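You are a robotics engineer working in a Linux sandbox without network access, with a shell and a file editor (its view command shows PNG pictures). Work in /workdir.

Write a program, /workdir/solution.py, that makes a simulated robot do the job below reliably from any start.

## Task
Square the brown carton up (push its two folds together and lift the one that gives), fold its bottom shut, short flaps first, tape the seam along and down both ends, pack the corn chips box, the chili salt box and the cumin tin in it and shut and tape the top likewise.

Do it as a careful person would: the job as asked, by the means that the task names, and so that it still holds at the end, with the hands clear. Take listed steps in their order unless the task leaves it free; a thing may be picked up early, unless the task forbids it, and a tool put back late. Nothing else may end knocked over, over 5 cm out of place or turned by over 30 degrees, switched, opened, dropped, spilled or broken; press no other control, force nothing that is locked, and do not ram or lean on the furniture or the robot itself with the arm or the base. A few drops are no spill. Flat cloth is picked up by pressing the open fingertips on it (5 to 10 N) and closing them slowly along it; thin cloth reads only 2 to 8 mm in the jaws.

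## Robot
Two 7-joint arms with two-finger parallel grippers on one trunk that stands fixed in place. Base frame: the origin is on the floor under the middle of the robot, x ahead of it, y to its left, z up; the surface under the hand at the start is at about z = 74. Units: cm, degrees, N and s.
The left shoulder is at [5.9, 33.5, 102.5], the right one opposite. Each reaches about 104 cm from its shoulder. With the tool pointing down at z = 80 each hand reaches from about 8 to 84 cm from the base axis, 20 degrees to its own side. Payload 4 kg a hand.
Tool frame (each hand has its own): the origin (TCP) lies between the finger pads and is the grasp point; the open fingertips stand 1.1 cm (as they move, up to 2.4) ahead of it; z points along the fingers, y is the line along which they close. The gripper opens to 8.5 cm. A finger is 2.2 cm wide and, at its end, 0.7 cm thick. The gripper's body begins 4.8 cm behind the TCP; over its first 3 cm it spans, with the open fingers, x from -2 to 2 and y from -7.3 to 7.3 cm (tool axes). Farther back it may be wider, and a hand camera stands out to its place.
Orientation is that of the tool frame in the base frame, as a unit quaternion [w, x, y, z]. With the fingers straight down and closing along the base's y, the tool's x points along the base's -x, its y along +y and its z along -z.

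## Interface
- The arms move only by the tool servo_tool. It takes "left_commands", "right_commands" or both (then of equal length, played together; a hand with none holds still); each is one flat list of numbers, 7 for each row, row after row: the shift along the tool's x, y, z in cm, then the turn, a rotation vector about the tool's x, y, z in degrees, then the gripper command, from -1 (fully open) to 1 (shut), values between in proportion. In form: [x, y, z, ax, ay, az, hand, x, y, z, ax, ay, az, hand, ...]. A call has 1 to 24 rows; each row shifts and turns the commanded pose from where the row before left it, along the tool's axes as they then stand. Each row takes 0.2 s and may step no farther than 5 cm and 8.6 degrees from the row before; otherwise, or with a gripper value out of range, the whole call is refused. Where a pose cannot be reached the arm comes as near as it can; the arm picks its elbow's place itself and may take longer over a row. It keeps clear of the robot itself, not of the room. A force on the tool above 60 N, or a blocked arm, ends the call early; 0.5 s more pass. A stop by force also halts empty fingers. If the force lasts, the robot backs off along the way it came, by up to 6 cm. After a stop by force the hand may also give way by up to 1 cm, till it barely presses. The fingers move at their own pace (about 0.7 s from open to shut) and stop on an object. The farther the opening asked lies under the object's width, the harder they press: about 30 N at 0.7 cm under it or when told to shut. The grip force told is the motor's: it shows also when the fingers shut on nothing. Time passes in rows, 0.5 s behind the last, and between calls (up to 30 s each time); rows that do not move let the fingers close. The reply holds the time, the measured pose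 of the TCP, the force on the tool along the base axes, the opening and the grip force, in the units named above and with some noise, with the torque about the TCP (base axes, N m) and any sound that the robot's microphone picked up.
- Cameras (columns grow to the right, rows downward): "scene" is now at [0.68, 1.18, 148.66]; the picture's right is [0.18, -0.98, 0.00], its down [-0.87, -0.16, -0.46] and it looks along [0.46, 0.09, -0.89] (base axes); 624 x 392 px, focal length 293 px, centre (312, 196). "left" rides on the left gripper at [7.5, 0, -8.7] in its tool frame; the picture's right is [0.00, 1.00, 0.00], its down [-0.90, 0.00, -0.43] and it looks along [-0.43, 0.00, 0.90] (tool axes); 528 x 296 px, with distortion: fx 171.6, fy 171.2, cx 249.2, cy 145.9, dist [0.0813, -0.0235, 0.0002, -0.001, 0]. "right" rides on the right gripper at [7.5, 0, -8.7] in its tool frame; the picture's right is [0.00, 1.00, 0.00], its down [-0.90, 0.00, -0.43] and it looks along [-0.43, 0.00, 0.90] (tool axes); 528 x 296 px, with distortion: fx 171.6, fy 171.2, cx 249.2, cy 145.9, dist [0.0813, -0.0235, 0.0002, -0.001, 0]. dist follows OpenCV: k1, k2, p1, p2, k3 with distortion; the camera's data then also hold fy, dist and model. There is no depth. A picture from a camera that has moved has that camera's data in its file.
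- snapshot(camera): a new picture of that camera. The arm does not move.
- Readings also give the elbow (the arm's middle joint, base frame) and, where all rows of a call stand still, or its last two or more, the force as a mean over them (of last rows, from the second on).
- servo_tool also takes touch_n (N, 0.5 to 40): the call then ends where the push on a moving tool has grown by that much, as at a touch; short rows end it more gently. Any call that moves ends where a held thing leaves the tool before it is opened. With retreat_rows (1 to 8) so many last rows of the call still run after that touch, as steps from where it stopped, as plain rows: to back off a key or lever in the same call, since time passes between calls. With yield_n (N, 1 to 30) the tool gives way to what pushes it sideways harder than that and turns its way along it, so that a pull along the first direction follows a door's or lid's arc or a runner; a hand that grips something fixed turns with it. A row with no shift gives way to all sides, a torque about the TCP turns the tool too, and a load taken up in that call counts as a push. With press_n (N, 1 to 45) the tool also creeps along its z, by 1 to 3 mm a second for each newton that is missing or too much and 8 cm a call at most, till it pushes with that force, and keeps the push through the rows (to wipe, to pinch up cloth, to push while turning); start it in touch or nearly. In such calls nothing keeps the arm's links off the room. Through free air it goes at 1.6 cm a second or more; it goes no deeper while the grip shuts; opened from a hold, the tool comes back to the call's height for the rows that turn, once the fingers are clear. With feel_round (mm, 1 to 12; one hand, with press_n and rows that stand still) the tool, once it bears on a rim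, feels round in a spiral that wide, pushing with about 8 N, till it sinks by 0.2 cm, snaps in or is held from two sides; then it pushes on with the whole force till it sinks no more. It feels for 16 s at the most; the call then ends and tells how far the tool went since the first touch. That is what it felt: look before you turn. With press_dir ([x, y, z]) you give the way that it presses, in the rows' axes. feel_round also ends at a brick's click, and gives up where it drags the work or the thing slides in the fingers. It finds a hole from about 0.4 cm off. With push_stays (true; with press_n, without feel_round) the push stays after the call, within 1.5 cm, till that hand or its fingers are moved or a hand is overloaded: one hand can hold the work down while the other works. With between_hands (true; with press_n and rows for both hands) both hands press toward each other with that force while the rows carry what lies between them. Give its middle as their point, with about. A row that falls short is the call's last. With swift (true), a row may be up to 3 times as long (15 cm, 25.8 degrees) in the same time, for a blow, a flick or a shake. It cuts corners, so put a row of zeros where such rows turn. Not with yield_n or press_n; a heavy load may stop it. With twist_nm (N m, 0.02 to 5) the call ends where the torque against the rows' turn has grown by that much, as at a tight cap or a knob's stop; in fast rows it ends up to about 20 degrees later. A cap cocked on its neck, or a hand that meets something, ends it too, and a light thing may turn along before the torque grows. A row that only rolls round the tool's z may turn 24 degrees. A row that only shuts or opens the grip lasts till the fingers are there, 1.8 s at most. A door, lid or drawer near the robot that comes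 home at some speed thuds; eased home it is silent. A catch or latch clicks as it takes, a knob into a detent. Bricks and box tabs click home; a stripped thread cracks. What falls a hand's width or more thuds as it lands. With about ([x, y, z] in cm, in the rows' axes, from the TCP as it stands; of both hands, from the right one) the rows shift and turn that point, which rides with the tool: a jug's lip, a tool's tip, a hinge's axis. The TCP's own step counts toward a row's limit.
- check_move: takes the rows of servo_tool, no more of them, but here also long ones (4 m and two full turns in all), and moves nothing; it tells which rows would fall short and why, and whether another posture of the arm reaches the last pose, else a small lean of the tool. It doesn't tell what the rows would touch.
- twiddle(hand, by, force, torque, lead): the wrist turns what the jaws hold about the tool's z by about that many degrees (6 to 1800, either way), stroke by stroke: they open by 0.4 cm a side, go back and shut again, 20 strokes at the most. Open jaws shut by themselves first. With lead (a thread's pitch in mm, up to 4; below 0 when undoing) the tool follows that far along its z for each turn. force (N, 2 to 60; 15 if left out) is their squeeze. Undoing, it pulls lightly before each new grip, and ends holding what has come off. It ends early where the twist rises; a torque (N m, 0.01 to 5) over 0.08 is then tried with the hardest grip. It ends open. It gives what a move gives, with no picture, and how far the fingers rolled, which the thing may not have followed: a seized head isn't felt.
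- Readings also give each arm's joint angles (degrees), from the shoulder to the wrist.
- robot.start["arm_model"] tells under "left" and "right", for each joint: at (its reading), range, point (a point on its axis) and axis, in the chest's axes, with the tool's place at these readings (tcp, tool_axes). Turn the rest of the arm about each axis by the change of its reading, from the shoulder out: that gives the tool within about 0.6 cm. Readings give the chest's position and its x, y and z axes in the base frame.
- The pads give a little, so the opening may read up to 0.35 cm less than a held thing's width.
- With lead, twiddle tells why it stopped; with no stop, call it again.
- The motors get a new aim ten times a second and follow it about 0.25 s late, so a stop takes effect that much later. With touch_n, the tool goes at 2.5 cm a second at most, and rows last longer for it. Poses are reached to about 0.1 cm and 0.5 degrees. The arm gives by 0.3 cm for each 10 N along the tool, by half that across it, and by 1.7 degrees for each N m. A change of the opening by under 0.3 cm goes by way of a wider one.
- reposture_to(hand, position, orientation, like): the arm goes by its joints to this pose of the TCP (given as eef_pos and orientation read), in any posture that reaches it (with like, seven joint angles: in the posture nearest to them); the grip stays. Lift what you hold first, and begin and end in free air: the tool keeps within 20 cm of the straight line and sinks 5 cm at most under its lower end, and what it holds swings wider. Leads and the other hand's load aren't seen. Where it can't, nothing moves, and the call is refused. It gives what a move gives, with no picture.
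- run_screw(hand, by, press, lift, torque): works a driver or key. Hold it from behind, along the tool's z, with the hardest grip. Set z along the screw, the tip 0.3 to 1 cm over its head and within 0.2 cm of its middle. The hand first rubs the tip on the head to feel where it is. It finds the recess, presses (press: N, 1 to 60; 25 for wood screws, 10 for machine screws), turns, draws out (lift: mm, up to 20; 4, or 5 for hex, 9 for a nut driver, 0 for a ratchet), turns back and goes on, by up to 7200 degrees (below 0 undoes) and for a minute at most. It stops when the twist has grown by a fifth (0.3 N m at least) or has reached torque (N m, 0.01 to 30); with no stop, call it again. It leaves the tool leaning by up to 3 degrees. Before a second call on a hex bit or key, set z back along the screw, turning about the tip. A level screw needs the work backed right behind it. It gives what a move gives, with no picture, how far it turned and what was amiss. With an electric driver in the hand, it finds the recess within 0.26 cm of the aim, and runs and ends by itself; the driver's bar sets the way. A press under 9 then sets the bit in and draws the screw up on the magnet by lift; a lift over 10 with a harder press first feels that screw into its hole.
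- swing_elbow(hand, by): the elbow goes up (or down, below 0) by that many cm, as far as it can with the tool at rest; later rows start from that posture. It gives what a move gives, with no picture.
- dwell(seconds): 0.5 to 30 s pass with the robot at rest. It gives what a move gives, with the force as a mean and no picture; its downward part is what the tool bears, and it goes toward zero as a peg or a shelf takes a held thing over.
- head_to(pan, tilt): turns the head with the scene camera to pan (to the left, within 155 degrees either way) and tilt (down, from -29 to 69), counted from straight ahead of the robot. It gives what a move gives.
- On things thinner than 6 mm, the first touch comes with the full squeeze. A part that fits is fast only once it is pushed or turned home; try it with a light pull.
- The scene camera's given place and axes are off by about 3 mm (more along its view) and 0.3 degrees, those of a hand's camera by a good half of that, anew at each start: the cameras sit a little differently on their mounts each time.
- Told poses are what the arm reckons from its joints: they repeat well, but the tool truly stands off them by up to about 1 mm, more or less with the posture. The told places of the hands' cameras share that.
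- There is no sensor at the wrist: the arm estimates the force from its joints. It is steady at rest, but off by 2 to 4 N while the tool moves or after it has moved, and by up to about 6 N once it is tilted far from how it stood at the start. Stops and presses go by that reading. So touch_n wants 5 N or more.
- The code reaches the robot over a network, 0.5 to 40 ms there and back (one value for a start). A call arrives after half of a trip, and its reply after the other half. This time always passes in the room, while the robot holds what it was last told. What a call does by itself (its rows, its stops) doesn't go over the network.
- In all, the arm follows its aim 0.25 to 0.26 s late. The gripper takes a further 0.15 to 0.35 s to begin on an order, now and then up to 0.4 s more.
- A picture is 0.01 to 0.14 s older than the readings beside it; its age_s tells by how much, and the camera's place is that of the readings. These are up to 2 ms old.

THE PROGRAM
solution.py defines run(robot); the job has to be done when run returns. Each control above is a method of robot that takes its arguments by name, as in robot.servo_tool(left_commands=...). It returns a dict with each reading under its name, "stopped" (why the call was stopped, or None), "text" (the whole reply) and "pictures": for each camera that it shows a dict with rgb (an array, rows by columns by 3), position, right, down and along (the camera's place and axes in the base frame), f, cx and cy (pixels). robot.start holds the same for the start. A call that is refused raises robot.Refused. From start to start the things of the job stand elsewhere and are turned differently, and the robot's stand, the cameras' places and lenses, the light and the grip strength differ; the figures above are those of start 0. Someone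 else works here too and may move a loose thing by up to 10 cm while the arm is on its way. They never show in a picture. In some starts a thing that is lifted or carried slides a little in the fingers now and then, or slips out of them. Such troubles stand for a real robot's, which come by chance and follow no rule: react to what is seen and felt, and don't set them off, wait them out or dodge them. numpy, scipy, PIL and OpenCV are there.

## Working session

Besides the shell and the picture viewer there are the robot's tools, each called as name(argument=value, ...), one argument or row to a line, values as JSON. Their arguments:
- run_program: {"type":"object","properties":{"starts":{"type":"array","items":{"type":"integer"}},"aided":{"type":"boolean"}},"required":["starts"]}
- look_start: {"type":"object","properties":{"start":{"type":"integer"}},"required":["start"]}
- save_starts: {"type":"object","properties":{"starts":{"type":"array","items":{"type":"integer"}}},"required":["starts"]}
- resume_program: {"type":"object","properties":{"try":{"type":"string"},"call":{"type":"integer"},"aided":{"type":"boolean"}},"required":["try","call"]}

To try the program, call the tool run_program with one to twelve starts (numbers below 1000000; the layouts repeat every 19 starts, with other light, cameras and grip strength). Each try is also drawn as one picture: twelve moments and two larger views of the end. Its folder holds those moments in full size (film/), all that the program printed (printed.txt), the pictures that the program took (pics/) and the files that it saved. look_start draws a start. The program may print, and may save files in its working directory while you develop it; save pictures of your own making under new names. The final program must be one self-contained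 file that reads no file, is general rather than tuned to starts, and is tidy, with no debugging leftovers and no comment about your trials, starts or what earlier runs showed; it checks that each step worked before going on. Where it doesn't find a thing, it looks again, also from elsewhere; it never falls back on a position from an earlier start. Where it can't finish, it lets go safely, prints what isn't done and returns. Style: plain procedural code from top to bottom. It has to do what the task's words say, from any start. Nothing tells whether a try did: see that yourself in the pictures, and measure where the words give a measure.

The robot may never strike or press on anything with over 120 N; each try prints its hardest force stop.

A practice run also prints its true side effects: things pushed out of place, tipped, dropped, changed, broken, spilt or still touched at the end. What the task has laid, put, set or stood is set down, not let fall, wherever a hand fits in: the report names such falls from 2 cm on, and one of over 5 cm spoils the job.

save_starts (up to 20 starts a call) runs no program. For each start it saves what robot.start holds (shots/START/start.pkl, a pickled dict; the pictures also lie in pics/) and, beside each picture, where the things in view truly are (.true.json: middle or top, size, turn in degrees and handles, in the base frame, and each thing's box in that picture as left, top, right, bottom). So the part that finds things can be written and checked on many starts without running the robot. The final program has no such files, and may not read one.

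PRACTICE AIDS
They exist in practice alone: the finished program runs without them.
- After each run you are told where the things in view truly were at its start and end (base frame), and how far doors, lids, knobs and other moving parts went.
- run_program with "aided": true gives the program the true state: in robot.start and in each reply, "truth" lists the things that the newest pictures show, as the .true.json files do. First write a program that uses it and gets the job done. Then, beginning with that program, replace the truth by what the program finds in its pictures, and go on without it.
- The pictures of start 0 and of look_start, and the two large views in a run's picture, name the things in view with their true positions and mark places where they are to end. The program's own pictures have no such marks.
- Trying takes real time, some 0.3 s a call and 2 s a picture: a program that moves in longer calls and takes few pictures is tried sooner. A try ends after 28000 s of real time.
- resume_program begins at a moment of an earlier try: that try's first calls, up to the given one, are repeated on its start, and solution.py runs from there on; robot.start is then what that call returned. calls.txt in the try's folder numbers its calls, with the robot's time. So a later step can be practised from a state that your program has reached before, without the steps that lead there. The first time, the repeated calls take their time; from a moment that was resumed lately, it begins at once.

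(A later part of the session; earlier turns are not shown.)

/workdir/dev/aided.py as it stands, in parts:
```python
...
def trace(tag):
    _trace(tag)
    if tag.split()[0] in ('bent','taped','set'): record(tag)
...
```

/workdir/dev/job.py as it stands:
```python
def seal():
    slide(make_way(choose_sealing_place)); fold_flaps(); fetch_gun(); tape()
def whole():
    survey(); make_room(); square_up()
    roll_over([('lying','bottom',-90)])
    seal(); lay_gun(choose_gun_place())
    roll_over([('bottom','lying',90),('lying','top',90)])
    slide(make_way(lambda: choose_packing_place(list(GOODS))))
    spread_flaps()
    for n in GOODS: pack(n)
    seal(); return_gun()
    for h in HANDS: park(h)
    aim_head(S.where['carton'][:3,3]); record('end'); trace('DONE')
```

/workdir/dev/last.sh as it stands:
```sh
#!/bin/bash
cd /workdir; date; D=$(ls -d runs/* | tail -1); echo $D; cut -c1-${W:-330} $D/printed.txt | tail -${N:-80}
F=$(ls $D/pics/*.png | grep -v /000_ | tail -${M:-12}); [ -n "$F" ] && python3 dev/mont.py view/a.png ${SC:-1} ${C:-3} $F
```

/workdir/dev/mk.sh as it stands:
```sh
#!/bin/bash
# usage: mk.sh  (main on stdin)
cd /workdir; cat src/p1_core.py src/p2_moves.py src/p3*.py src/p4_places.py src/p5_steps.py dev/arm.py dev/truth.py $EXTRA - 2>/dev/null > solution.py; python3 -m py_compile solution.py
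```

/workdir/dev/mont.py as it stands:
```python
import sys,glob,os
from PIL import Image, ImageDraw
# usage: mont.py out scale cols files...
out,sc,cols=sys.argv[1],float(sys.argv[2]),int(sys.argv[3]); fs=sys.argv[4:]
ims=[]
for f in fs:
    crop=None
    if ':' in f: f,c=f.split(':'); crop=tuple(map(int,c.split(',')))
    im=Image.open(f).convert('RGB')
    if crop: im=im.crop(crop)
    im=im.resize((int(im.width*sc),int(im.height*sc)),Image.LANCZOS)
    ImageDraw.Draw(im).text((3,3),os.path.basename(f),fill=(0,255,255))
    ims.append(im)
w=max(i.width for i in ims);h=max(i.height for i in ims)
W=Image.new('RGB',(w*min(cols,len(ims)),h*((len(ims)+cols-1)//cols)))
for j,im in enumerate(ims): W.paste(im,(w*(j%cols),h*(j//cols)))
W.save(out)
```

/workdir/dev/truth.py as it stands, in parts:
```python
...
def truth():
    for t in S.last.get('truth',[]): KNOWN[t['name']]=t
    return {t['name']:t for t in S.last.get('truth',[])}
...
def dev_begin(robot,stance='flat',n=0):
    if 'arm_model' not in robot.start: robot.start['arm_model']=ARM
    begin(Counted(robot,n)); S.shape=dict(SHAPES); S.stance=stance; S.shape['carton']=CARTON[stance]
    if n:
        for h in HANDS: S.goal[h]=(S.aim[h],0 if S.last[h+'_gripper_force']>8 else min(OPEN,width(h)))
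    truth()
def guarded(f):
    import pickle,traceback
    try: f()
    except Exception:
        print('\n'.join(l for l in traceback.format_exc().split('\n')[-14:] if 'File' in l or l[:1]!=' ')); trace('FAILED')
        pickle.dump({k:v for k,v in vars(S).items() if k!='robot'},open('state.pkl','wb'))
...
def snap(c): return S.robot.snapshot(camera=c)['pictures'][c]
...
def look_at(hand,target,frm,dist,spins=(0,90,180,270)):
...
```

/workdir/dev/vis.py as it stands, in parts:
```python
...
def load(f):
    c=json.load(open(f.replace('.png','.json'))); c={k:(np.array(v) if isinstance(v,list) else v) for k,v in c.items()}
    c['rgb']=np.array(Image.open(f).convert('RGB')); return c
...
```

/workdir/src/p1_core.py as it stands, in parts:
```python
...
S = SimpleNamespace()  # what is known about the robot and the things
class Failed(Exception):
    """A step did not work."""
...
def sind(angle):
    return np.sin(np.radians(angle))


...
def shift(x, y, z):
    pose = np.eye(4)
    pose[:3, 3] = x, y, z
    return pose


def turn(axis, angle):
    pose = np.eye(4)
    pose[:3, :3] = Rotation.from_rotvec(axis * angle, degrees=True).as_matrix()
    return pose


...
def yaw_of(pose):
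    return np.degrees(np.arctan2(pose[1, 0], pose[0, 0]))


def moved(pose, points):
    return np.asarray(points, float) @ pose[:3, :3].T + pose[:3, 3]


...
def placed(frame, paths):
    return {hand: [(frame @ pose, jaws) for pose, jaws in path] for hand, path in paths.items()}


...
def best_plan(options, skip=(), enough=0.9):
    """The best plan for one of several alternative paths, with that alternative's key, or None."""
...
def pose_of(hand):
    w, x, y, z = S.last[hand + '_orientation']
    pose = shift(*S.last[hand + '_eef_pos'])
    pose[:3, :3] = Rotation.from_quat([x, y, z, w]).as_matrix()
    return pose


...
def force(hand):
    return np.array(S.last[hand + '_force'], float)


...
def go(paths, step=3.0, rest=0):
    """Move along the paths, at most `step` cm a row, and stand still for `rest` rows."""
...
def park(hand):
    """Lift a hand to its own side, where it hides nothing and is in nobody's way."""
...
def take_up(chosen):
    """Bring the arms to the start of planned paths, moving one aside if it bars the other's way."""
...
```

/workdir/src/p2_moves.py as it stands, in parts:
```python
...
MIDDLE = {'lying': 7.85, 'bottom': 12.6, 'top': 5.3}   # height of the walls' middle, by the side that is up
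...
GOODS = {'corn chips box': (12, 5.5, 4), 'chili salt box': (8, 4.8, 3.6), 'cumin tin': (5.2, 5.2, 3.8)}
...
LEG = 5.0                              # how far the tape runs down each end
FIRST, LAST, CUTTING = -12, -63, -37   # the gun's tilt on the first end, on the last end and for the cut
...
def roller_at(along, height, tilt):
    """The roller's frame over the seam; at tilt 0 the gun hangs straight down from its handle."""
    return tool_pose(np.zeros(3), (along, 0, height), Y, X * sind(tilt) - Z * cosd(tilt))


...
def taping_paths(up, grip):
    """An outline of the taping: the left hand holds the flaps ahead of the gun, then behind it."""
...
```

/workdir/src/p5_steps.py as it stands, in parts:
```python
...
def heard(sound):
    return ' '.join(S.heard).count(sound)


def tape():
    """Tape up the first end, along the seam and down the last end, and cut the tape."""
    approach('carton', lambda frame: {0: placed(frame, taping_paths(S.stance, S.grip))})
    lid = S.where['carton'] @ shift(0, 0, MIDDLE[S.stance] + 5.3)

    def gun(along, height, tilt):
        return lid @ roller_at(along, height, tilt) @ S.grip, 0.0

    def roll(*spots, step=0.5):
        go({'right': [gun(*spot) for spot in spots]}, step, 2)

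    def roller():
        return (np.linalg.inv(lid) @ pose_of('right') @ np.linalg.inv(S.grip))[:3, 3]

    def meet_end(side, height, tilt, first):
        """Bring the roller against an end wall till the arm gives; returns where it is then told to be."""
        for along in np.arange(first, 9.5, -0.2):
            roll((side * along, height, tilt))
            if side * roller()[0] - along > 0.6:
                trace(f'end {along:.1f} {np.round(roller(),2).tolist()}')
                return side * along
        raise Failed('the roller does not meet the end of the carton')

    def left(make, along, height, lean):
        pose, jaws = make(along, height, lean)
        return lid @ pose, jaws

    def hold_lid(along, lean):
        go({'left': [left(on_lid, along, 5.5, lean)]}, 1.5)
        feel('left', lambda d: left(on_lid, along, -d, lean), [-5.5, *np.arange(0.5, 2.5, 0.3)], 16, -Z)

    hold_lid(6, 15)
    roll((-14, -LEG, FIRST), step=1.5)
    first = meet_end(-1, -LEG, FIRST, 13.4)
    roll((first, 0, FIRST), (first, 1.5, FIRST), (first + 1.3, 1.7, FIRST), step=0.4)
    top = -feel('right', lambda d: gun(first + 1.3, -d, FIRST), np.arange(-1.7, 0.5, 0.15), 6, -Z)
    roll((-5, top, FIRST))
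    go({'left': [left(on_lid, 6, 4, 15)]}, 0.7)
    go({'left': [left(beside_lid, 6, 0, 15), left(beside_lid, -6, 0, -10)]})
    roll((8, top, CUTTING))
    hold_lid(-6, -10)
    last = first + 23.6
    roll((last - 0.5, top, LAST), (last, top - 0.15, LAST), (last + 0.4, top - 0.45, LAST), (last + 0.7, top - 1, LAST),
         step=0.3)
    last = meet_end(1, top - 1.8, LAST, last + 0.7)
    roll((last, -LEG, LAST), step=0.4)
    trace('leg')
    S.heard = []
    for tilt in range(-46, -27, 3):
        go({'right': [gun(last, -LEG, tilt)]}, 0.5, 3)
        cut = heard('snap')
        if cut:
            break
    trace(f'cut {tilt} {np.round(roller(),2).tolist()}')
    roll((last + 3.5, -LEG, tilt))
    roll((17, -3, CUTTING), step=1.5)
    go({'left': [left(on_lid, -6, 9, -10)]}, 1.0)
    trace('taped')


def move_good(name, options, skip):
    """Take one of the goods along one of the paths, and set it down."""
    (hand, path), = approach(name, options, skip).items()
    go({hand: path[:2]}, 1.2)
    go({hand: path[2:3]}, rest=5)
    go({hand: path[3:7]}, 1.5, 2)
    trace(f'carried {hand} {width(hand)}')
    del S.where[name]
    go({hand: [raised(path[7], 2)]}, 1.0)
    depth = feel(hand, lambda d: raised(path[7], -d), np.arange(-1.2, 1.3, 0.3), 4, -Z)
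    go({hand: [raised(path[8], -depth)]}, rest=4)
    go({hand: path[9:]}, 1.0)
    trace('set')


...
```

View /workdir/view/a.png

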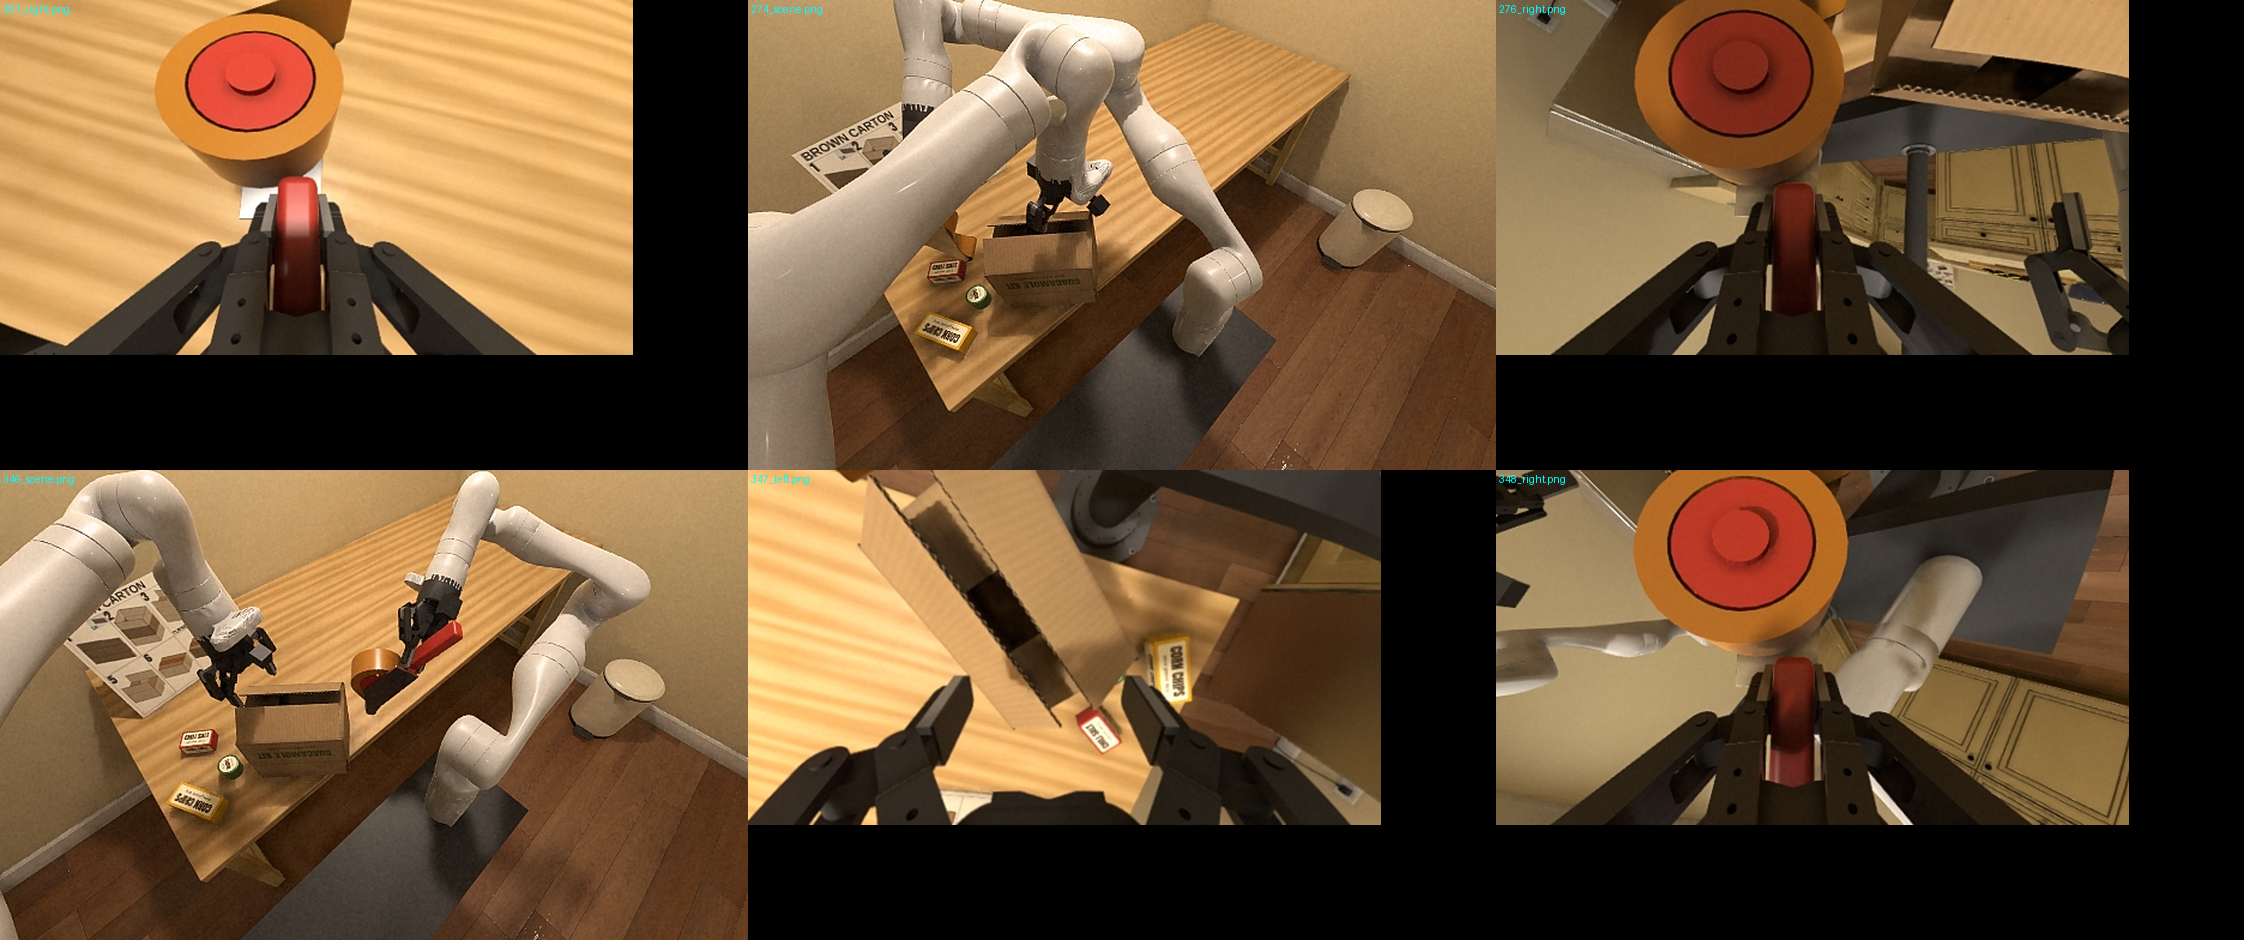

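View /workdir/runs/051_start21/film.png

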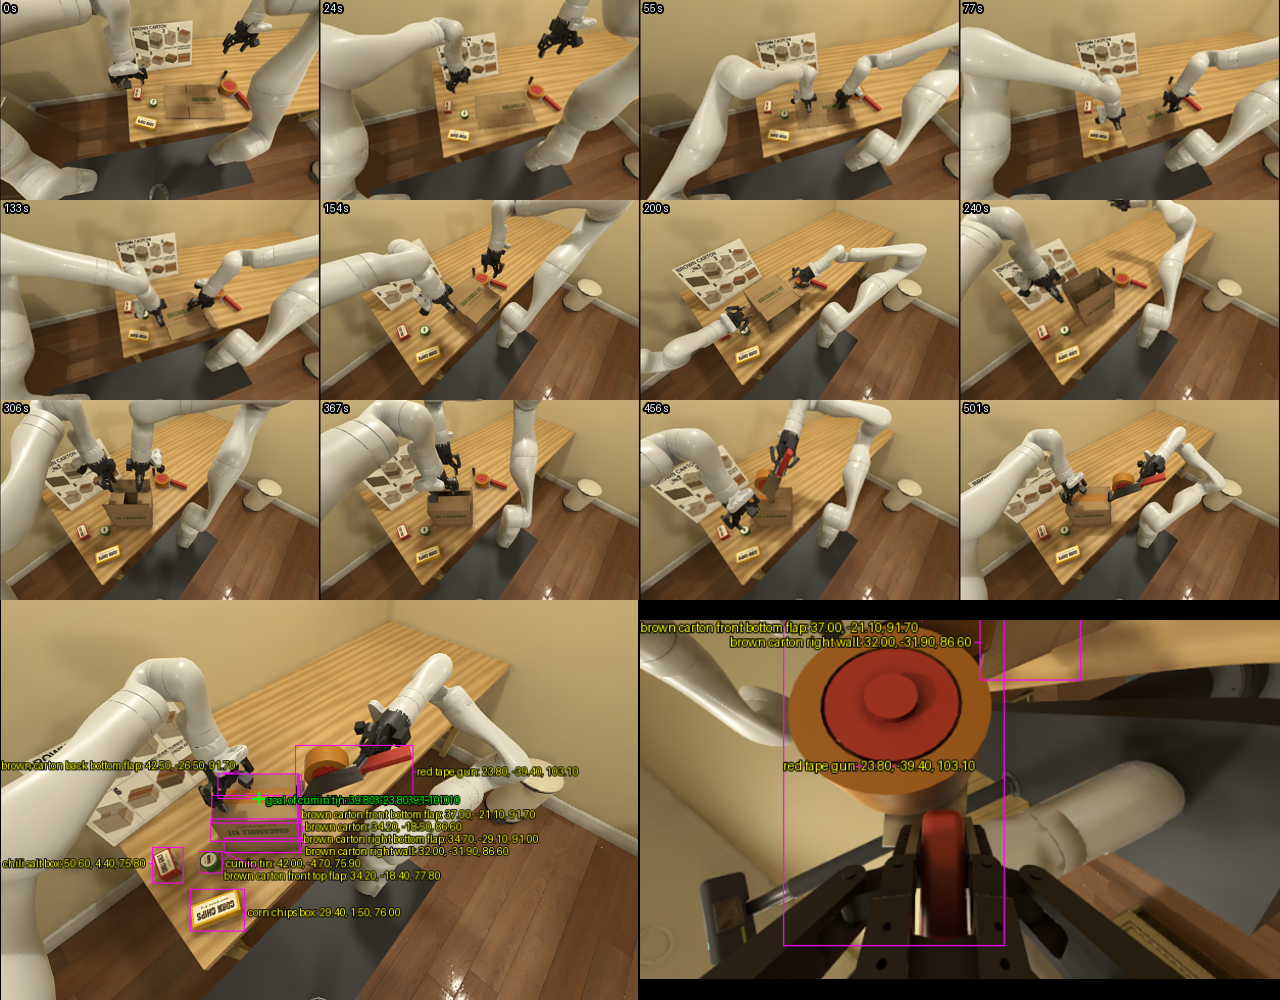

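```bash
cd /workdir; grep -n snapshot runs/051_start20/calls.txt | awk '{print $1}' | cut -d: -f2 | tr '\n' ' ' | cut -c1-330; echo; grep snapshot runs/051_start21/calls.txt | tail -7; python3 - <<'EOF'
import pickle,numpy as np
np.set_printoptions(precision=1,suppress=True)
for s in (20,21):
    R=pickle.load(open(f'runs/051_start{s}/looks.pkl','rb'))
    for r in R[:20]:
        f=r['where']['carton']
        print(s,r['tag'],r['stance'],r['pics'],f[:2,3],round(np.degrees(np.arctan2(f[1,0],f[0,0]))))
EOF
```

```text
9 10 11 16 17 18 22 36 37 38 54 55 56 69 70 71 77 78 79 92 93 94 110 111 112 120 121 122 142 143 144 151 152 153 158 159 160 176 177 178 194 195 196 212 213 214 224 225 226 230 242 243 244 310 311 312 329 330 331 347 348 349 356 357 358 374 375 376 384 385 386 393 394 395 404 405 406 426 427 428 436 437 438 450 451 452 465 466 4

214 379.1 s snapshot
215 379.1 s snapshot
216 379.2 s snapshot
220 387.5 s snapshot
230 408.2 s snapshot
231 408.3 s snapshot
232 408.3 s snapshot
20 survey flat {'scene': 9, 'left': 10, 'right': 11} [ 44.2 -17.1] -86
20 locate tape gun flat {'scene': 16, 'left': 17, 'right': 18} [ 44.2 -17.1] -86
20 grip flat {'right': 22} [ 44.2 -17.1] -86
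20 locate tape gun flat {'scene': 36, 'left': 37, 'right': 38} [ 44.2 -17.1] -86
20 locate carton flat {'scene': 54, 'left': 55, 'right': 56} [ 44.2 -17.1] -86
20 locate carton flat {'scene': 69, 'left': 70, 'right': 71} [ 45.  -21.1] -92
20 locate carton flat {'scene': 77, 'left': 78, 'right': 79} [ 45.  -20.8] -92
20 locate carton lying {'scene': 92, 'left': 93, 'right': 94} [ 44.6 -32.1] -92
20 locate carton lying {'scene': 110, 'left': 111, 'right': 112} [ 44.6 -32.1] -92
20 locate carton bottom {'scene': 120, 'left': 121, 'right': 122} [ 44.6 -32.1] -92
20 locate carton bottom {'scene': 142, 'left': 143, 'right': 144} [ 44.6 -32.1] -92
20 locate carton bottom {'scene': 151, 'left': 152, 'right': 153} [ 40. -18.] -130
20 locate carton bottom {'scene': 158, 'left': 159, 'right': 160} [ 40.  -17.9] -130
20 bent bottom {'scene': 176, 'left': 177, 'right': 178} [ 40.  -17.9] -130
20 locate carton bottom {'scene': 194, 'left': 195, 'right': 196} [ 40.  -17.9] -130
20 bent bottom {'scene': 212, 'left': 213, 'right': 214} [ 40.2 -17.8] -129
20 locate tape gun bottom {'scene': 224, 'left': 225, 'right': 226} [ 40.2 -17.8] -129
20 grip bottom {'right': 230} [ 40.2 -17.8] -129
20 locate carton bottom {'scene': 242, 'left': 243, 'right': 244} [ 40.2 -17.8] -129
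20 taped bottom {'scene': 310, 'left': 311, 'right': 312} [ 40.8 -18.4] -129
21 survey flat {'scene': 8, 'left': 9, 'right': 10} [ 41.5 -22.9] -99
21 locate carton flat {'scene': 26, 'left': 27, 'right': 28} [ 41.5 -22.9] -99
21 locate carton flat {'scene': 42, 'left': 43, 'right': 44} [ 30.9 -22.8] -87
21 locate carton flat {'scene': 56, 'left': 57, 'right': 58} [ 31.8 -22.9] -88
21 locate carton lying {'scene': 72, 'left': 73, 'right': 74} [ 32.2 -34.2] -88
21 locate carton lying {'scene': 81, 'left': 82, 'right': 83} [ 32.4 -34.1] -88
21 locate carton lying {'scene': 90, 'left': 91, 'right': 92} [ 42. -27.] -96
21 locate carton lying {'scene': 108, 'left': 109, 'right': 110} [ 42.  -26.9] -96
21 locate carton bottom {'scene': 118, 'left': 119, 'right': 120} [ 42.  -26.9] -96
21 locate carton bottom {'scene': 137, 'left': 138, 'right': 139} [ 42.  -26.9] -96
21 locate carton bottom {'scene': 146, 'left': 147, 'right': 148} [ 38. -24.] -135
21 locate carton bottom {'scene': 153, 'left': 154, 'right': 155} [ 38.  -23.9] -135
21 bent bottom {'scene': 171, 'left': 172, 'right': 173} [ 38.  -23.9] -135
21 locate carton bottom {'scene': 188, 'left': 189, 'right': 190} [ 38.  -23.9] -135
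21 bent bottom {'scene': 206, 'left': 207, 'right': 208} [ 38.  -23.6] -135
21 locate tape gun bottom {'scene': 214, 'left': 215, 'right': 216} [ 38.  -23.6] -135
21 grip bottom {'right': 220} [ 38.  -23.6] -135
21 locate carton bottom {'scene': 230, 'left': 231, 'right': 232} [ 38.  -23.6] -135
```

```bash
cd /workdir; cat > dev/state.py <<'EOF'
import sys,pickle,base64
run,call=sys.argv[1],int(sys.argv[2])
r=[r for r in pickle.load(open(f'runs/{run}/looks.pkl','rb')) if max(r['pics'].values())<=call][-1]
st={k:r.get(k) for k in('where','stance','grip','load','table','home')}
print(f"STATE={base64.b64encode(pickle.dumps(st))!r}\ndef resume(robot):\n    import pickle,base64\n    st=pickle.loads(base64.b64decode(STATE)); dev_begin(robot,st['stance'],{call}); vars(S).update(st); S.size=dict(GOODS)")
EOF
python3 - <<'EOF'
p='/workdir/src/p5_steps.py'; s=open(p).read()
s=s.replace('''            roll((side * along, height, tilt))
            if side''','''            roll((side * along, height, tilt))
            trace(f'm {along:.1f} {side*roller()[0]-along:.2f} {np.round(force("right")@lid[:3,:3],0).tolist()}')
            if side''')
open('/workdir/dev/p5_dbg.py','w').write(s)
EOF
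python3 dev/state.py 051_start20 244 > /tmp/st.py
EXTRA="dev/p5_dbg.py dev/aided.py dev/job.py /tmp/st.py" dev/mk.sh <<'EOF'
_feel=feel
def feel(hand,*a):
    if hand=='right':
        trace('before top'); snap('scene'); snap('left'); snap('right'); raise Failed('stop')
    return _feel(hand,*a)
def approach(*a): look_at('left',moved(S.where['carton'],(-14,0,13)),moved(turn(Z,yaw_of(S.where['carton'])),(-.2,-1,.3)),20); take_up(best_plan(a[1](S.where['carton']),['carton']))
def run(robot):
    resume(robot); guarded(tape)
EOF
```

```text
(no output)
```

resume_program(
  try="051_start20",
  call=244,
  aided=true,
)

```text
start 20: the program ran to its end; ended at 503 s after 43 calls; force stops 0; side effects: carton back bottom is still touched; carton front bottom is still touched; tape gun is still touched; picture: runs/052_start20/film.png
truly, at the start (base frame, cm): brown carton middle [44.2, -17.1, 74.2], turned -86.0 degrees; corn chips box middle [45.7, 9.2, 76.0], turned 28.0 degrees; brown carton inside top [39.8, -17.4, 81.8], turned -86.0 degrees; chili salt box middle [61.3, 1.7, 75.8], turned -126.0 degrees; cumin tin middle [48.7, -0.8, 75.9], turned 165.0 degrees; brown carton back wall middle [45.2, -32.0, 75.1], turned to 178.0 degrees (shut 90.0, open 0.0); brown carton back top flap middle [54.1, -31.5, 75.1], turned to 0.0 degrees (shut 90.0, open 0.0); brown carton back bottom flap middle [36.3, -32.6, 75.1], turned to 0.0 degrees (shut 90.0, open 0.0); brown carton left wall middle [44.0, -13.6, 74.8], turned to 2.0 degrees (shut 90.0, open 0.0); brown carton front top flap middle [53.1, -16.5, 74.2], turned to 0.0 degrees (shut 90.0, open 0.0); brown carton front bottom flap middle [35.4, -17.6, 74.2], turned to 0.0 degrees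 (shut 90.0, open 0.0); brown carton left top flap middle [52.5, -13.0, 74.8], turned to 0.0 degrees (shut 90.0, open 0.0); brown carton left bottom flap middle [35.5, -14.1, 74.8], turned to 0.0 degrees (shut 90.0, open 0.0); red tape gun middle [54.8, -52.2, 76.9], turned 25.0 degrees
truly, at the end (base frame, cm): brown carton middle [35.1, -13.6, 86.6], turned -130.0 degrees; corn chips box middle [45.7, 9.2, 76.0], turned 28.0 degrees; brown carton inside top [41.0, -18.5, 91.1], turned -130.0 degrees; chili salt box middle [61.3, 1.7, 75.8], turned -126.0 degrees; cumin tin middle [48.7, -0.8, 75.9], turned 165.0 degrees; brown carton right bottom flap middle [36.3, -24.2, 91.0], turned to 94.1 degrees (shut 90.0, open 0.0); brown carton front bottom flap middle [38.0, -16.0, 91.7], turned to 90.4 degrees (shut 90.0, open 0.0); brown carton back bottom flap middle [43.9, -21.1, 91.7], turned to 90.4 degrees (shut 90.0, open 0.0); red tape gun middle [48.0, -8.3, 108.4], turned 50.0 degrees; brown carton right wall middle [33.8, -27.2, 86.6], turned to 89.5 degrees (shut 90.0, open 0.0); brown carton back wall middle [46.8, -23.5, 86.6], turned to 90.5 degrees (shut 90.0, open 0.0); brown carton right top flap middle [33.8, -27.1, 78.1], turned to 0.0 degrees (shut 90.0, open 0.0); brown carton front top flap middle [35.1, -13.6, 77.8], turned to -0.6 degrees (shut 90.0, open 0.0)
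truly, parts that move: brown carton back wall turns from 90 (shut) to 0 (open) degrees: 178 at the start, 47.3 to 178 on the way, 90.5 at the end; brown carton back top flap turns from 90 (shut) to 0 (open) degrees: 0 at the start, 0 to 2.2 on the way, 2 at the end; brown carton back bottom flap turns from 90 (shut) to 0 (open) degrees: 0 at the start, 0 to 90.4 on the way, 90.4 at the end; brown carton left wall turns from 90 (shut) to 0 (open) degrees: 2 at the start, 2 to 132.7 on the way, 89.5 at the end; brown carton front top flap turns from 90 (shut) to 0 (open) degrees: 0 at the start, -0.6 to 0.7 on the way, -0.6 at the end; brown carton front bottom flap turns from 90 (shut) to 0 (open) degrees: 0 at the start, 0 to 90.4 on the way, 90.4 at the end; brown carton left top flap turns from 90 (shut) to 0 (open) degrees: 0 at the start, 0 to 0 on the way, -0 at the end; brown carton left bottom flap turns from 90 (shut) to 0 (open) degrees: 0 at the start, 0 to 150 on the way, 91.1 at the end
felt 1.40 #272 t485 [35.0 -13.5 86.6] y-129 t90 wL89 [-1  1 16] [ 0  0 -7] 
m 13.4 -0.02 [-1.0, -1.0, -7.0] #274 t488 [35.0 -13.5 86.6] y-129 t90 wL89 [-1  2 15] [ 0  1 -7] 
m 13.2 -0.02 [-1.0, -0.0, -7.0] #275 t489 [35.0 -13.5 86.6] y-129 t90 wL89 [-1  2 15] [ 0  1 -7] 
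m 13.0 -0.02 [-0.0, -0.0, -7.0] #276 t490 [35.0 -13.5 86.6] y-129 t90 wL89 [-1  2 15] [ 0  0 -7] 
m 12.8 -0.02 [-0.0, -0.0, -7.0] #277 t491 [35.0 -13.5 86.6] y-130 t90 wL89 [-1  2 15] [ 0  0 -7] 
m 12.6 0.04 [-1.0, -0.0, -6.0] #278 t492 [35.0 -13.5 86.6] y-130 t90 wL89 [-1  2 15] [ 0  1 -6] 
m 12.4 0.22 [-2.0, -0.0, -6.0] #279 t493 [35.0 -13.5 86.6] y-130 t90 wL89 [-1  2 15] [ 1  2 -6] 
m 12.2 0.32 [-3.0, 1.0, -6.0] #280 t494 [35.0 -13.5 86.6] y-130 t90 wL89 [ 0  1 15] [ 2  2 -6] 
m 12.0 0.36 [-4.0, 1.0, -6.0] #281 t496 [35.0 -13.5 86.7] y-130 t90 wL89 [ 0  2 15] [ 3  2 -6] 
m 11.8 0.50 [-5.0, 1.0, -6.0] #282 t497 [35.0 -13.6 86.7] y-130 t90 wL89 [-1  1 15] [ 4  3 -6] 
m 11.6 0.67 [-6.0, 1.0, -6.0] #283 t498 [35.0 -13.6 86.7] y-130 t90 wL89 [-2  1 16] [ 4  4 -6] rip
end 11.6 [-12.27, 0.11, -4.92] #283 t498 [35.0 -13.6 86.7] y-130 t90 wL89 [-2  1 16] [ 4  4 -6] 
before top #284 t503 [35.1 -13.6 86.6] y-130 t90 wL90 [-1  1 15] [ 0  0 -6] rip, rip
Traceback (most recent call last):
  File "solution.py", line 1267, in guarded
  File "solution.py", line 1554, in tape
  File "solution.py", line 1670, in feel
<run_path>.Failed: stop

FAILED #287 t503 [35.1 -13.6 86.6] y-130 t90 wL90 [-1  1 15] [ 0  0 -6]
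```

```bash
cd /workdir; N=0 SC=1.5 C=2 dev/last.sh
```

```text
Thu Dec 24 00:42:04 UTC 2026
runs/052_start20
```

View /workdir/view/a.png

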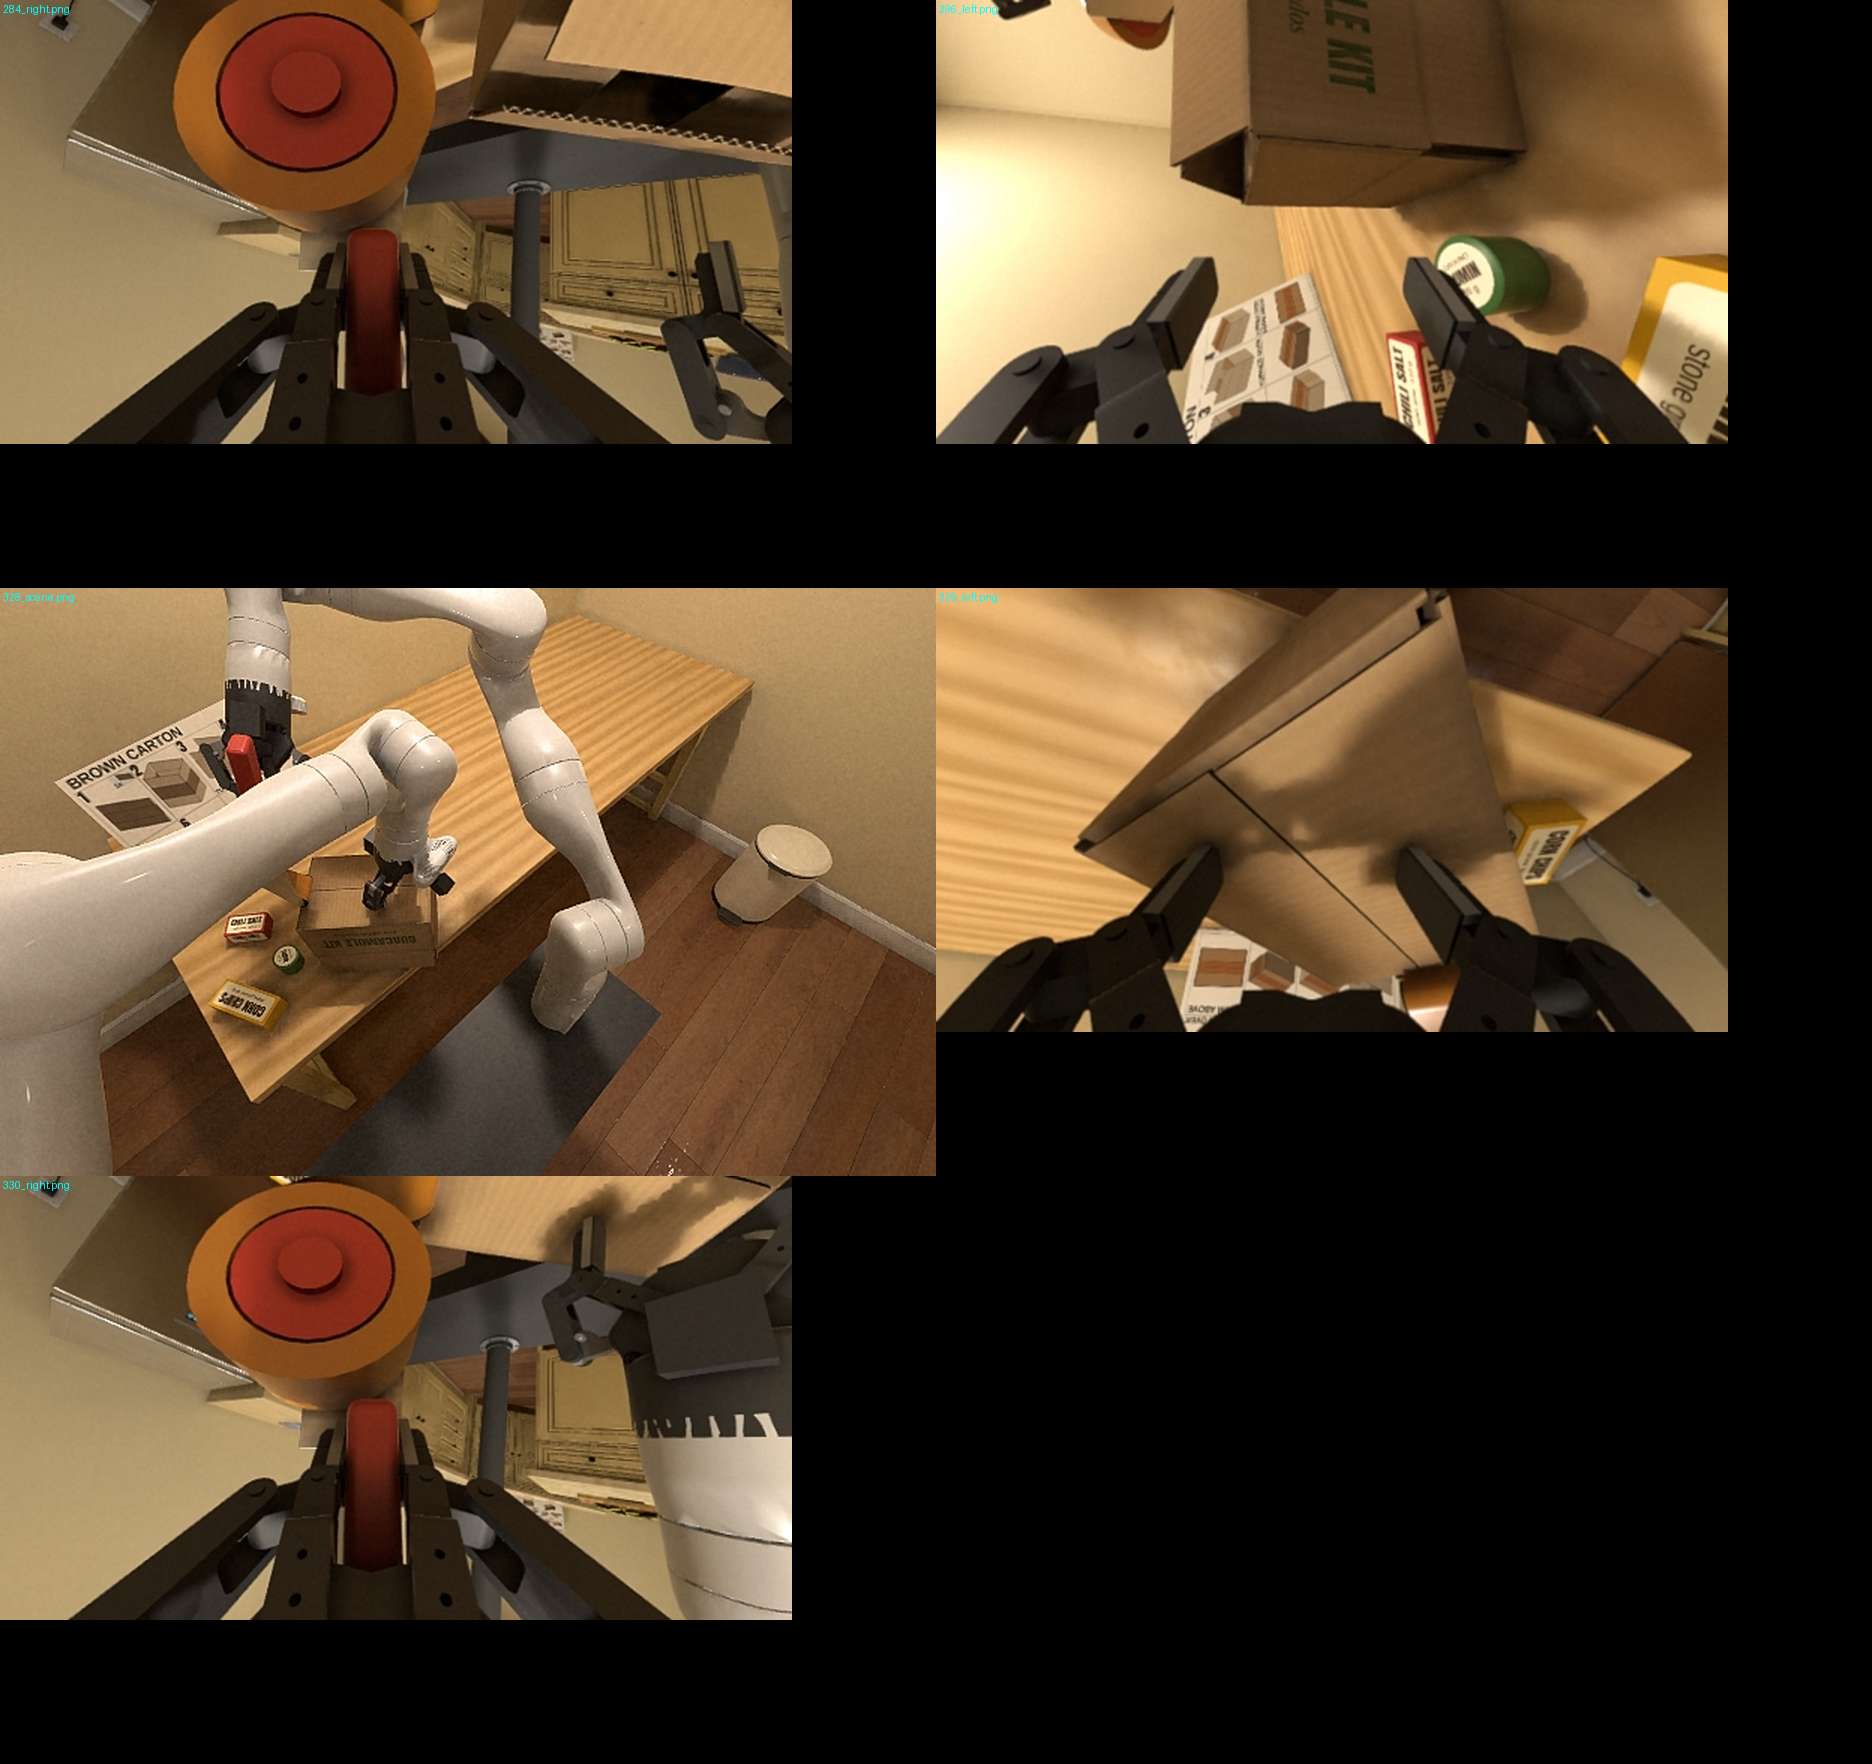

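```bash
cd /workdir; python3 dev/state.py 051_start20 312 | sed 's/,312)/,244)/' > /tmp/st.py
EXTRA="dev/p5_dbg.py dev/aided.py dev/job.py /tmp/st.py" dev/mk.sh <<'EOF'
_feel=feel
def feel(hand,*a):
    if hand=='right':
        trace('before top'); snap('scene'); snap('left'); raise Failed('stop')
    return _feel(hand,*a)
def approach(*a): pass
def run(robot):
    resume(robot); guarded(tape)
EOF
```

```text
(no output)
```

resume_program(
  try="051_start20",
  call=244,
  aided=true,
)

```text
start 20: the program ran to its end; ended at 462 s after 21 calls; force stops 0; side effects: carton back bottom is still touched; carton front bottom is still touched; tape gun is still touched; picture: runs/053_start20/film.png
truly, at the start (base frame, cm): brown carton middle [44.2, -17.1, 74.2], turned -86.0 degrees; corn chips box middle [45.7, 9.2, 76.0], turned 28.0 degrees; brown carton inside top [39.8, -17.4, 81.8], turned -86.0 degrees; chili salt box middle [61.3, 1.7, 75.8], turned -126.0 degrees; cumin tin middle [48.7, -0.8, 75.9], turned 165.0 degrees; brown carton back wall middle [45.2, -32.0, 75.1], turned to 178.0 degrees (shut 90.0, open 0.0); brown carton back top flap middle [54.1, -31.5, 75.1], turned to 0.0 degrees (shut 90.0, open 0.0); brown carton back bottom flap middle [36.3, -32.6, 75.1], turned to 0.0 degrees (shut 90.0, open 0.0); brown carton left wall middle [44.0, -13.6, 74.8], turned to 2.0 degrees (shut 90.0, open 0.0); brown carton front top flap middle [53.1, -16.5, 74.2], turned to 0.0 degrees (shut 90.0, open 0.0); brown carton front bottom flap middle [35.4, -17.6, 74.2], turned to 0.0 degrees (shut 90.0, open 0.0); brown carton left top flap middle [52.5, -13.0, 74.8], turned to 0.0 degrees (shut 90.0, open 0.0); brown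 carton left bottom flap middle [35.5, -14.1, 74.8], turned to 0.0 degrees (shut 90.0, open 0.0); red tape gun middle [54.8, -52.2, 76.9], turned 25.0 degrees
truly, at the end (base frame, cm): brown carton middle [35.2, -13.6, 86.6], turned -130.0 degrees; corn chips box middle [45.7, 9.2, 76.0], turned 28.0 degrees; brown carton inside top [41.0, -18.6, 91.1], turned -130.0 degrees; chili salt box middle [61.3, 1.7, 75.8], turned -126.0 degrees; cumin tin middle [48.7, -0.8, 75.9], turned 165.0 degrees; brown carton right bottom flap middle [36.3, -24.2, 91.0], turned to 94.1 degrees (shut 90.0, open 0.0); brown carton back bottom flap middle [44.0, -21.1, 91.7], turned to 90.4 degrees (shut 90.0, open 0.0); brown carton front bottom flap middle [38.1, -16.1, 91.7], turned to 90.4 degrees (shut 90.0, open 0.0); red tape gun middle [48.7, -9.3, 108.5], turned 25.0 degrees; brown carton right wall middle [33.9, -27.2, 86.6], turned to 89.7 degrees (shut 90.0, open 0.0); brown carton back wall middle [46.9, -23.5, 86.6], turned to 90.3 degrees (shut 90.0, open 0.0); brown carton right top flap middle [33.8, -27.1, 78.1], turned to 0.0 degrees (shut 90.0, open 0.0); brown carton front top flap middle [35.1, -13.6, 77.8], turned to -0.9 degrees (shut 90.0, open 0.0)
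truly, parts that move: brown carton back wall turns from 90 (shut) to 0 (open) degrees: 178 at the start, 90.3 to 178 on the way, 90.3 at the end; brown carton back top flap turns from 90 (shut) to 0 (open) degrees: 0 at the start, 0 to 2.2 on the way, 2.2 at the end; brown carton back bottom flap turns from 90 (shut) to 0 (open) degrees: 0 at the start, 0 to 90.4 on the way, 90.4 at the end; brown carton left wall turns from 90 (shut) to 0 (open) degrees: 2 at the start, 2 to 89.7 on the way, 89.7 at the end; brown carton front top flap turns from 90 (shut) to 0 (open) degrees: 0 at the start, -0.9 to 0.9 on the way, -0.9 at the end; brown carton front bottom flap turns from 90 (shut) to 0 (open) degrees: 0 at the start, 0 to 90.4 on the way, 90.4 at the end; brown carton left top flap turns from 90 (shut) to 0 (open) degrees: 0 at the start, 0 to 0 on the way, -0 at the end; brown carton left bottom flap turns from 90 (shut) to 0 (open) degrees: 0 at the start, 0 to 91.1 on the way, 91.1 at the end
felt 1.40 #250 t443 [35.0 -13.4 86.6] y-129 t90 wL89 [-1  1 18] [ 0  0 -6] 
m 13.4 0.11 [-1.0, 0.0, -7.0] #252 t446 [35.0 -13.5 86.6] y-129 t90 wL89 [ 0  1 17] [ 0  0 -7] 
m 13.2 0.11 [-0.0, -0.0, -7.0] #253 t447 [35.0 -13.5 86.6] y-129 t90 wL89 [ 0  2 17] [ 0  0 -7] 
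m 13.0 0.09 [0.0, 0.0, -7.0] #254 t448 [35.0 -13.5 86.6] y-129 t90 wL89 [ 0  2 17] [ 0  0 -7] 
m 12.8 0.06 [-0.0, 1.0, -7.0] #255 t449 [35.0 -13.5 86.6] y-129 t90 wL89 [ 0  2 18] [ 1  0 -7] 
m 12.6 0.04 [-0.0, 0.0, -7.0] #256 t450 [35.0 -13.5 86.6] y-129 t90 wL89 [ 0  2 17] [ 0  0 -7] 
m 12.4 0.15 [-1.0, -0.0, -7.0] #257 t451 [35.0 -13.5 86.6] y-129 t90 wL89 [ 0  2 17] [ 0  1 -7] 
m 12.2 0.33 [-1.0, -1.0, -6.0] #258 t452 [35.1 -13.5 86.6] y-129 t90 wL89 [-1  3 17] [ 0  1 -6] 
m 12.0 0.36 [-3.0, -1.0, -6.0] #259 t453 [35.0 -13.6 86.7] y-130 t90 wL89 [-2  3 16] [ 1  3 -6] 
m 11.8 0.52 [-4.0, -0.0, -6.0] #260 t454 [35.0 -13.6 86.7] y-130 t90 wL89 [-1  2 16] [ 3  3 -6] 
m 11.6 0.57 [-5.0, 0.0, -6.0] #261 t456 [35.0 -13.6 86.7] y-130 t90 wL90 [-2  2 16] [ 3  4 -6] 
m 11.4 0.65 [-5.0, 0.0, -5.0] #262 t457 [35.0 -13.7 86.7] y-130 t90 wL90 [-1  1 16] [ 3  4 -6] 
end 11.4 [-12.05, 0.07, -4.93] #262 t457 [35.0 -13.7 86.7] y-130 t90 wL90 [-1  1 16] [ 3  4 -6] 
before top #263 t462 [35.2 -13.6 86.6] y-130 t90 wL90 [ 0  1 15] [ 0 -1 -7] 
Traceback (most recent call last):
  File "solution.py", line 1267, in guarded
  File "solution.py", line 1554, in tape
  File "solution.py", line 1670, in feel
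<run_path>.Failed: stop

FAILED #265 t462 [35.2 -13.6 86.6] y-130 t90 wL90 [ 0  1 15] [ 0 -1 -7]
```

```bash
cd /workdir; python3 - <<'EOF'
p='src/p5_steps.py'; s=open(p).read()
i=s.index('def tape():'); j=s.index('def move_good(')
s=s[:i]+'''def tape():
    """Tape up the first end, along the seam and down the last end, and cut the tape.

    The arm gives like a spring, so the roller presses when it is told to be a little inside the card.
    """
    approach('carton', lambda frame: {0: placed(frame, taping_paths(S.stance, S.grip))})
    lid = S.where['carton'] @ shift(0, 0, MIDDLE[S.stance] + 5.3)

    def gun(along, height, tilt):
        return lid @ roller_at(along, height, tilt) @ S.grip, 0.0

    def roll(*spots, step=0.5):
        go({'right': [gun(*spot) for spot in spots]}, step, 2)
        trace(f'r {np.round(spots[-1],1).tolist()} {np.round(roller(),2).tolist()} {np.round(force("right")@lid[:3,:3],0).tolist()}')

    def roller():
        return (np.linalg.inv(lid) @ pose_of('right') @ np.linalg.inv(S.grip))[[0, 2], 3]

    def roll_on_top(alongs, tilts):
        for along, tilt in zip(alongs, tilts):
            roll((along, roller()[1] - 0.05 - sind(tilt + 10) ** 2, tilt))

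    def left(make, along, height, lean):
        pose, jaws = make(along, height, lean)
        return lid @ pose, jaws

    def hold_lid(along, lean):
        go({'left': [left(on_lid, along, 5.5, lean)]}, 1.5)
        feel('left', lambda d: left(on_lid, along, -d, lean), [-5.5, *np.arange(0.5, 2.6, 0.3)], 19, -Z)

    hold_lid(6, 15)
    roll((-14.5, -LEG, FIRST), step=1.5)
    first = feel('right', lambda d: gun(d, -LEG, FIRST), np.arange(-14, -8.5, 0.25), 8.5, lid[:3, 0])
    roll((first, -LEG, FIRST))
    start = roller()[0]
    roll((first, 0, FIRST), step=0.4)
    roll((first, 1.7, FIRST), (start + 2, 1.8, FIRST), step=0.3)
    top = -feel('right', lambda d: gun(start + 2, -d, FIRST), np.arange(-1.8, 0.5, 0.12), 8, -Z)
    roll((-5, top, FIRST))
    go({'left': [left(on_lid, 6, 4, 15)]}, 0.7)
    go({'left': [left(beside_lid, 6, 0, 15), left(beside_lid, -6, 0, -10)]})
    roll_on_top(np.linspace(-3, 7, 6), np.linspace(FIRST - 4, CUTTING, 6))
    hold_lid(-6, -10)
    roll_on_top(np.linspace(7.5, start + 21.5, 5), np.linspace(CUTTING - 5, LAST, 5))
    top = roller()[1]
    for last in np.arange(start + 22, start + 28, 0.25):
        roll((last, top - 0.7, LAST))
        if roller()[1] < top - 0.7:
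            break
    else:
        raise Failed('the roller does not come to the end of the carton')
    roll((last + 0.1, -1, LAST), step=0.3)
    for height in np.linspace(-1.3, -LEG, 5):
        last = roller()[0] - 0.55
        roll((last, height, LAST), step=0.4)
    S.heard = []
    for tilt in range(-46, -27, 3):
        go({'right': [gun(last, -LEG, tilt)]}, 0.5, 3)
        cut = heard('snap')
        if cut:
            break
    trace(f'cut {tilt} {np.round(roller(),2).tolist()}')
    roll((last + 3.5, -LEG, tilt))
    roll((17, -3, CUTTING), step=1.5)
    go({'left': [left(on_lid, -6, 9, -10)]}, 1.0)
    trace('taped')


'''+s[j:]
open(p,'w').write(s)
EOF
python3 dev/state.py 051_start20 312 | sed 's/,312)/,244)/' > /tmp/st.py
cat > /tmp/main.py <<'EOF'
def approach(*a): pass
def trace(tag):
    t=truth().get('brown carton'); h=' '.join(x[7:] for x in S.heard); S.heard=[]
    print(tag,t and t['centre'],h)
def views():
    C=S.where['carton']; R=turn(Z,yaw_of(C)); h=MIDDLE[S.stance]+3
    park('right')
    look_at('left',moved(C,(-11,0,h)),moved(R,(-1,-.3,1)),20); look_at('left',moved(C,(11,0,h)),moved(R,(1,-.5,1.2)),20)
def run(robot):
    resume(robot); guarded(tape); guarded(views)
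EOF
EXTRA="dev/aided.py dev/job.py /tmp/st.py" dev/mk.sh < /tmp/main.py
```

```text
(no output)
```

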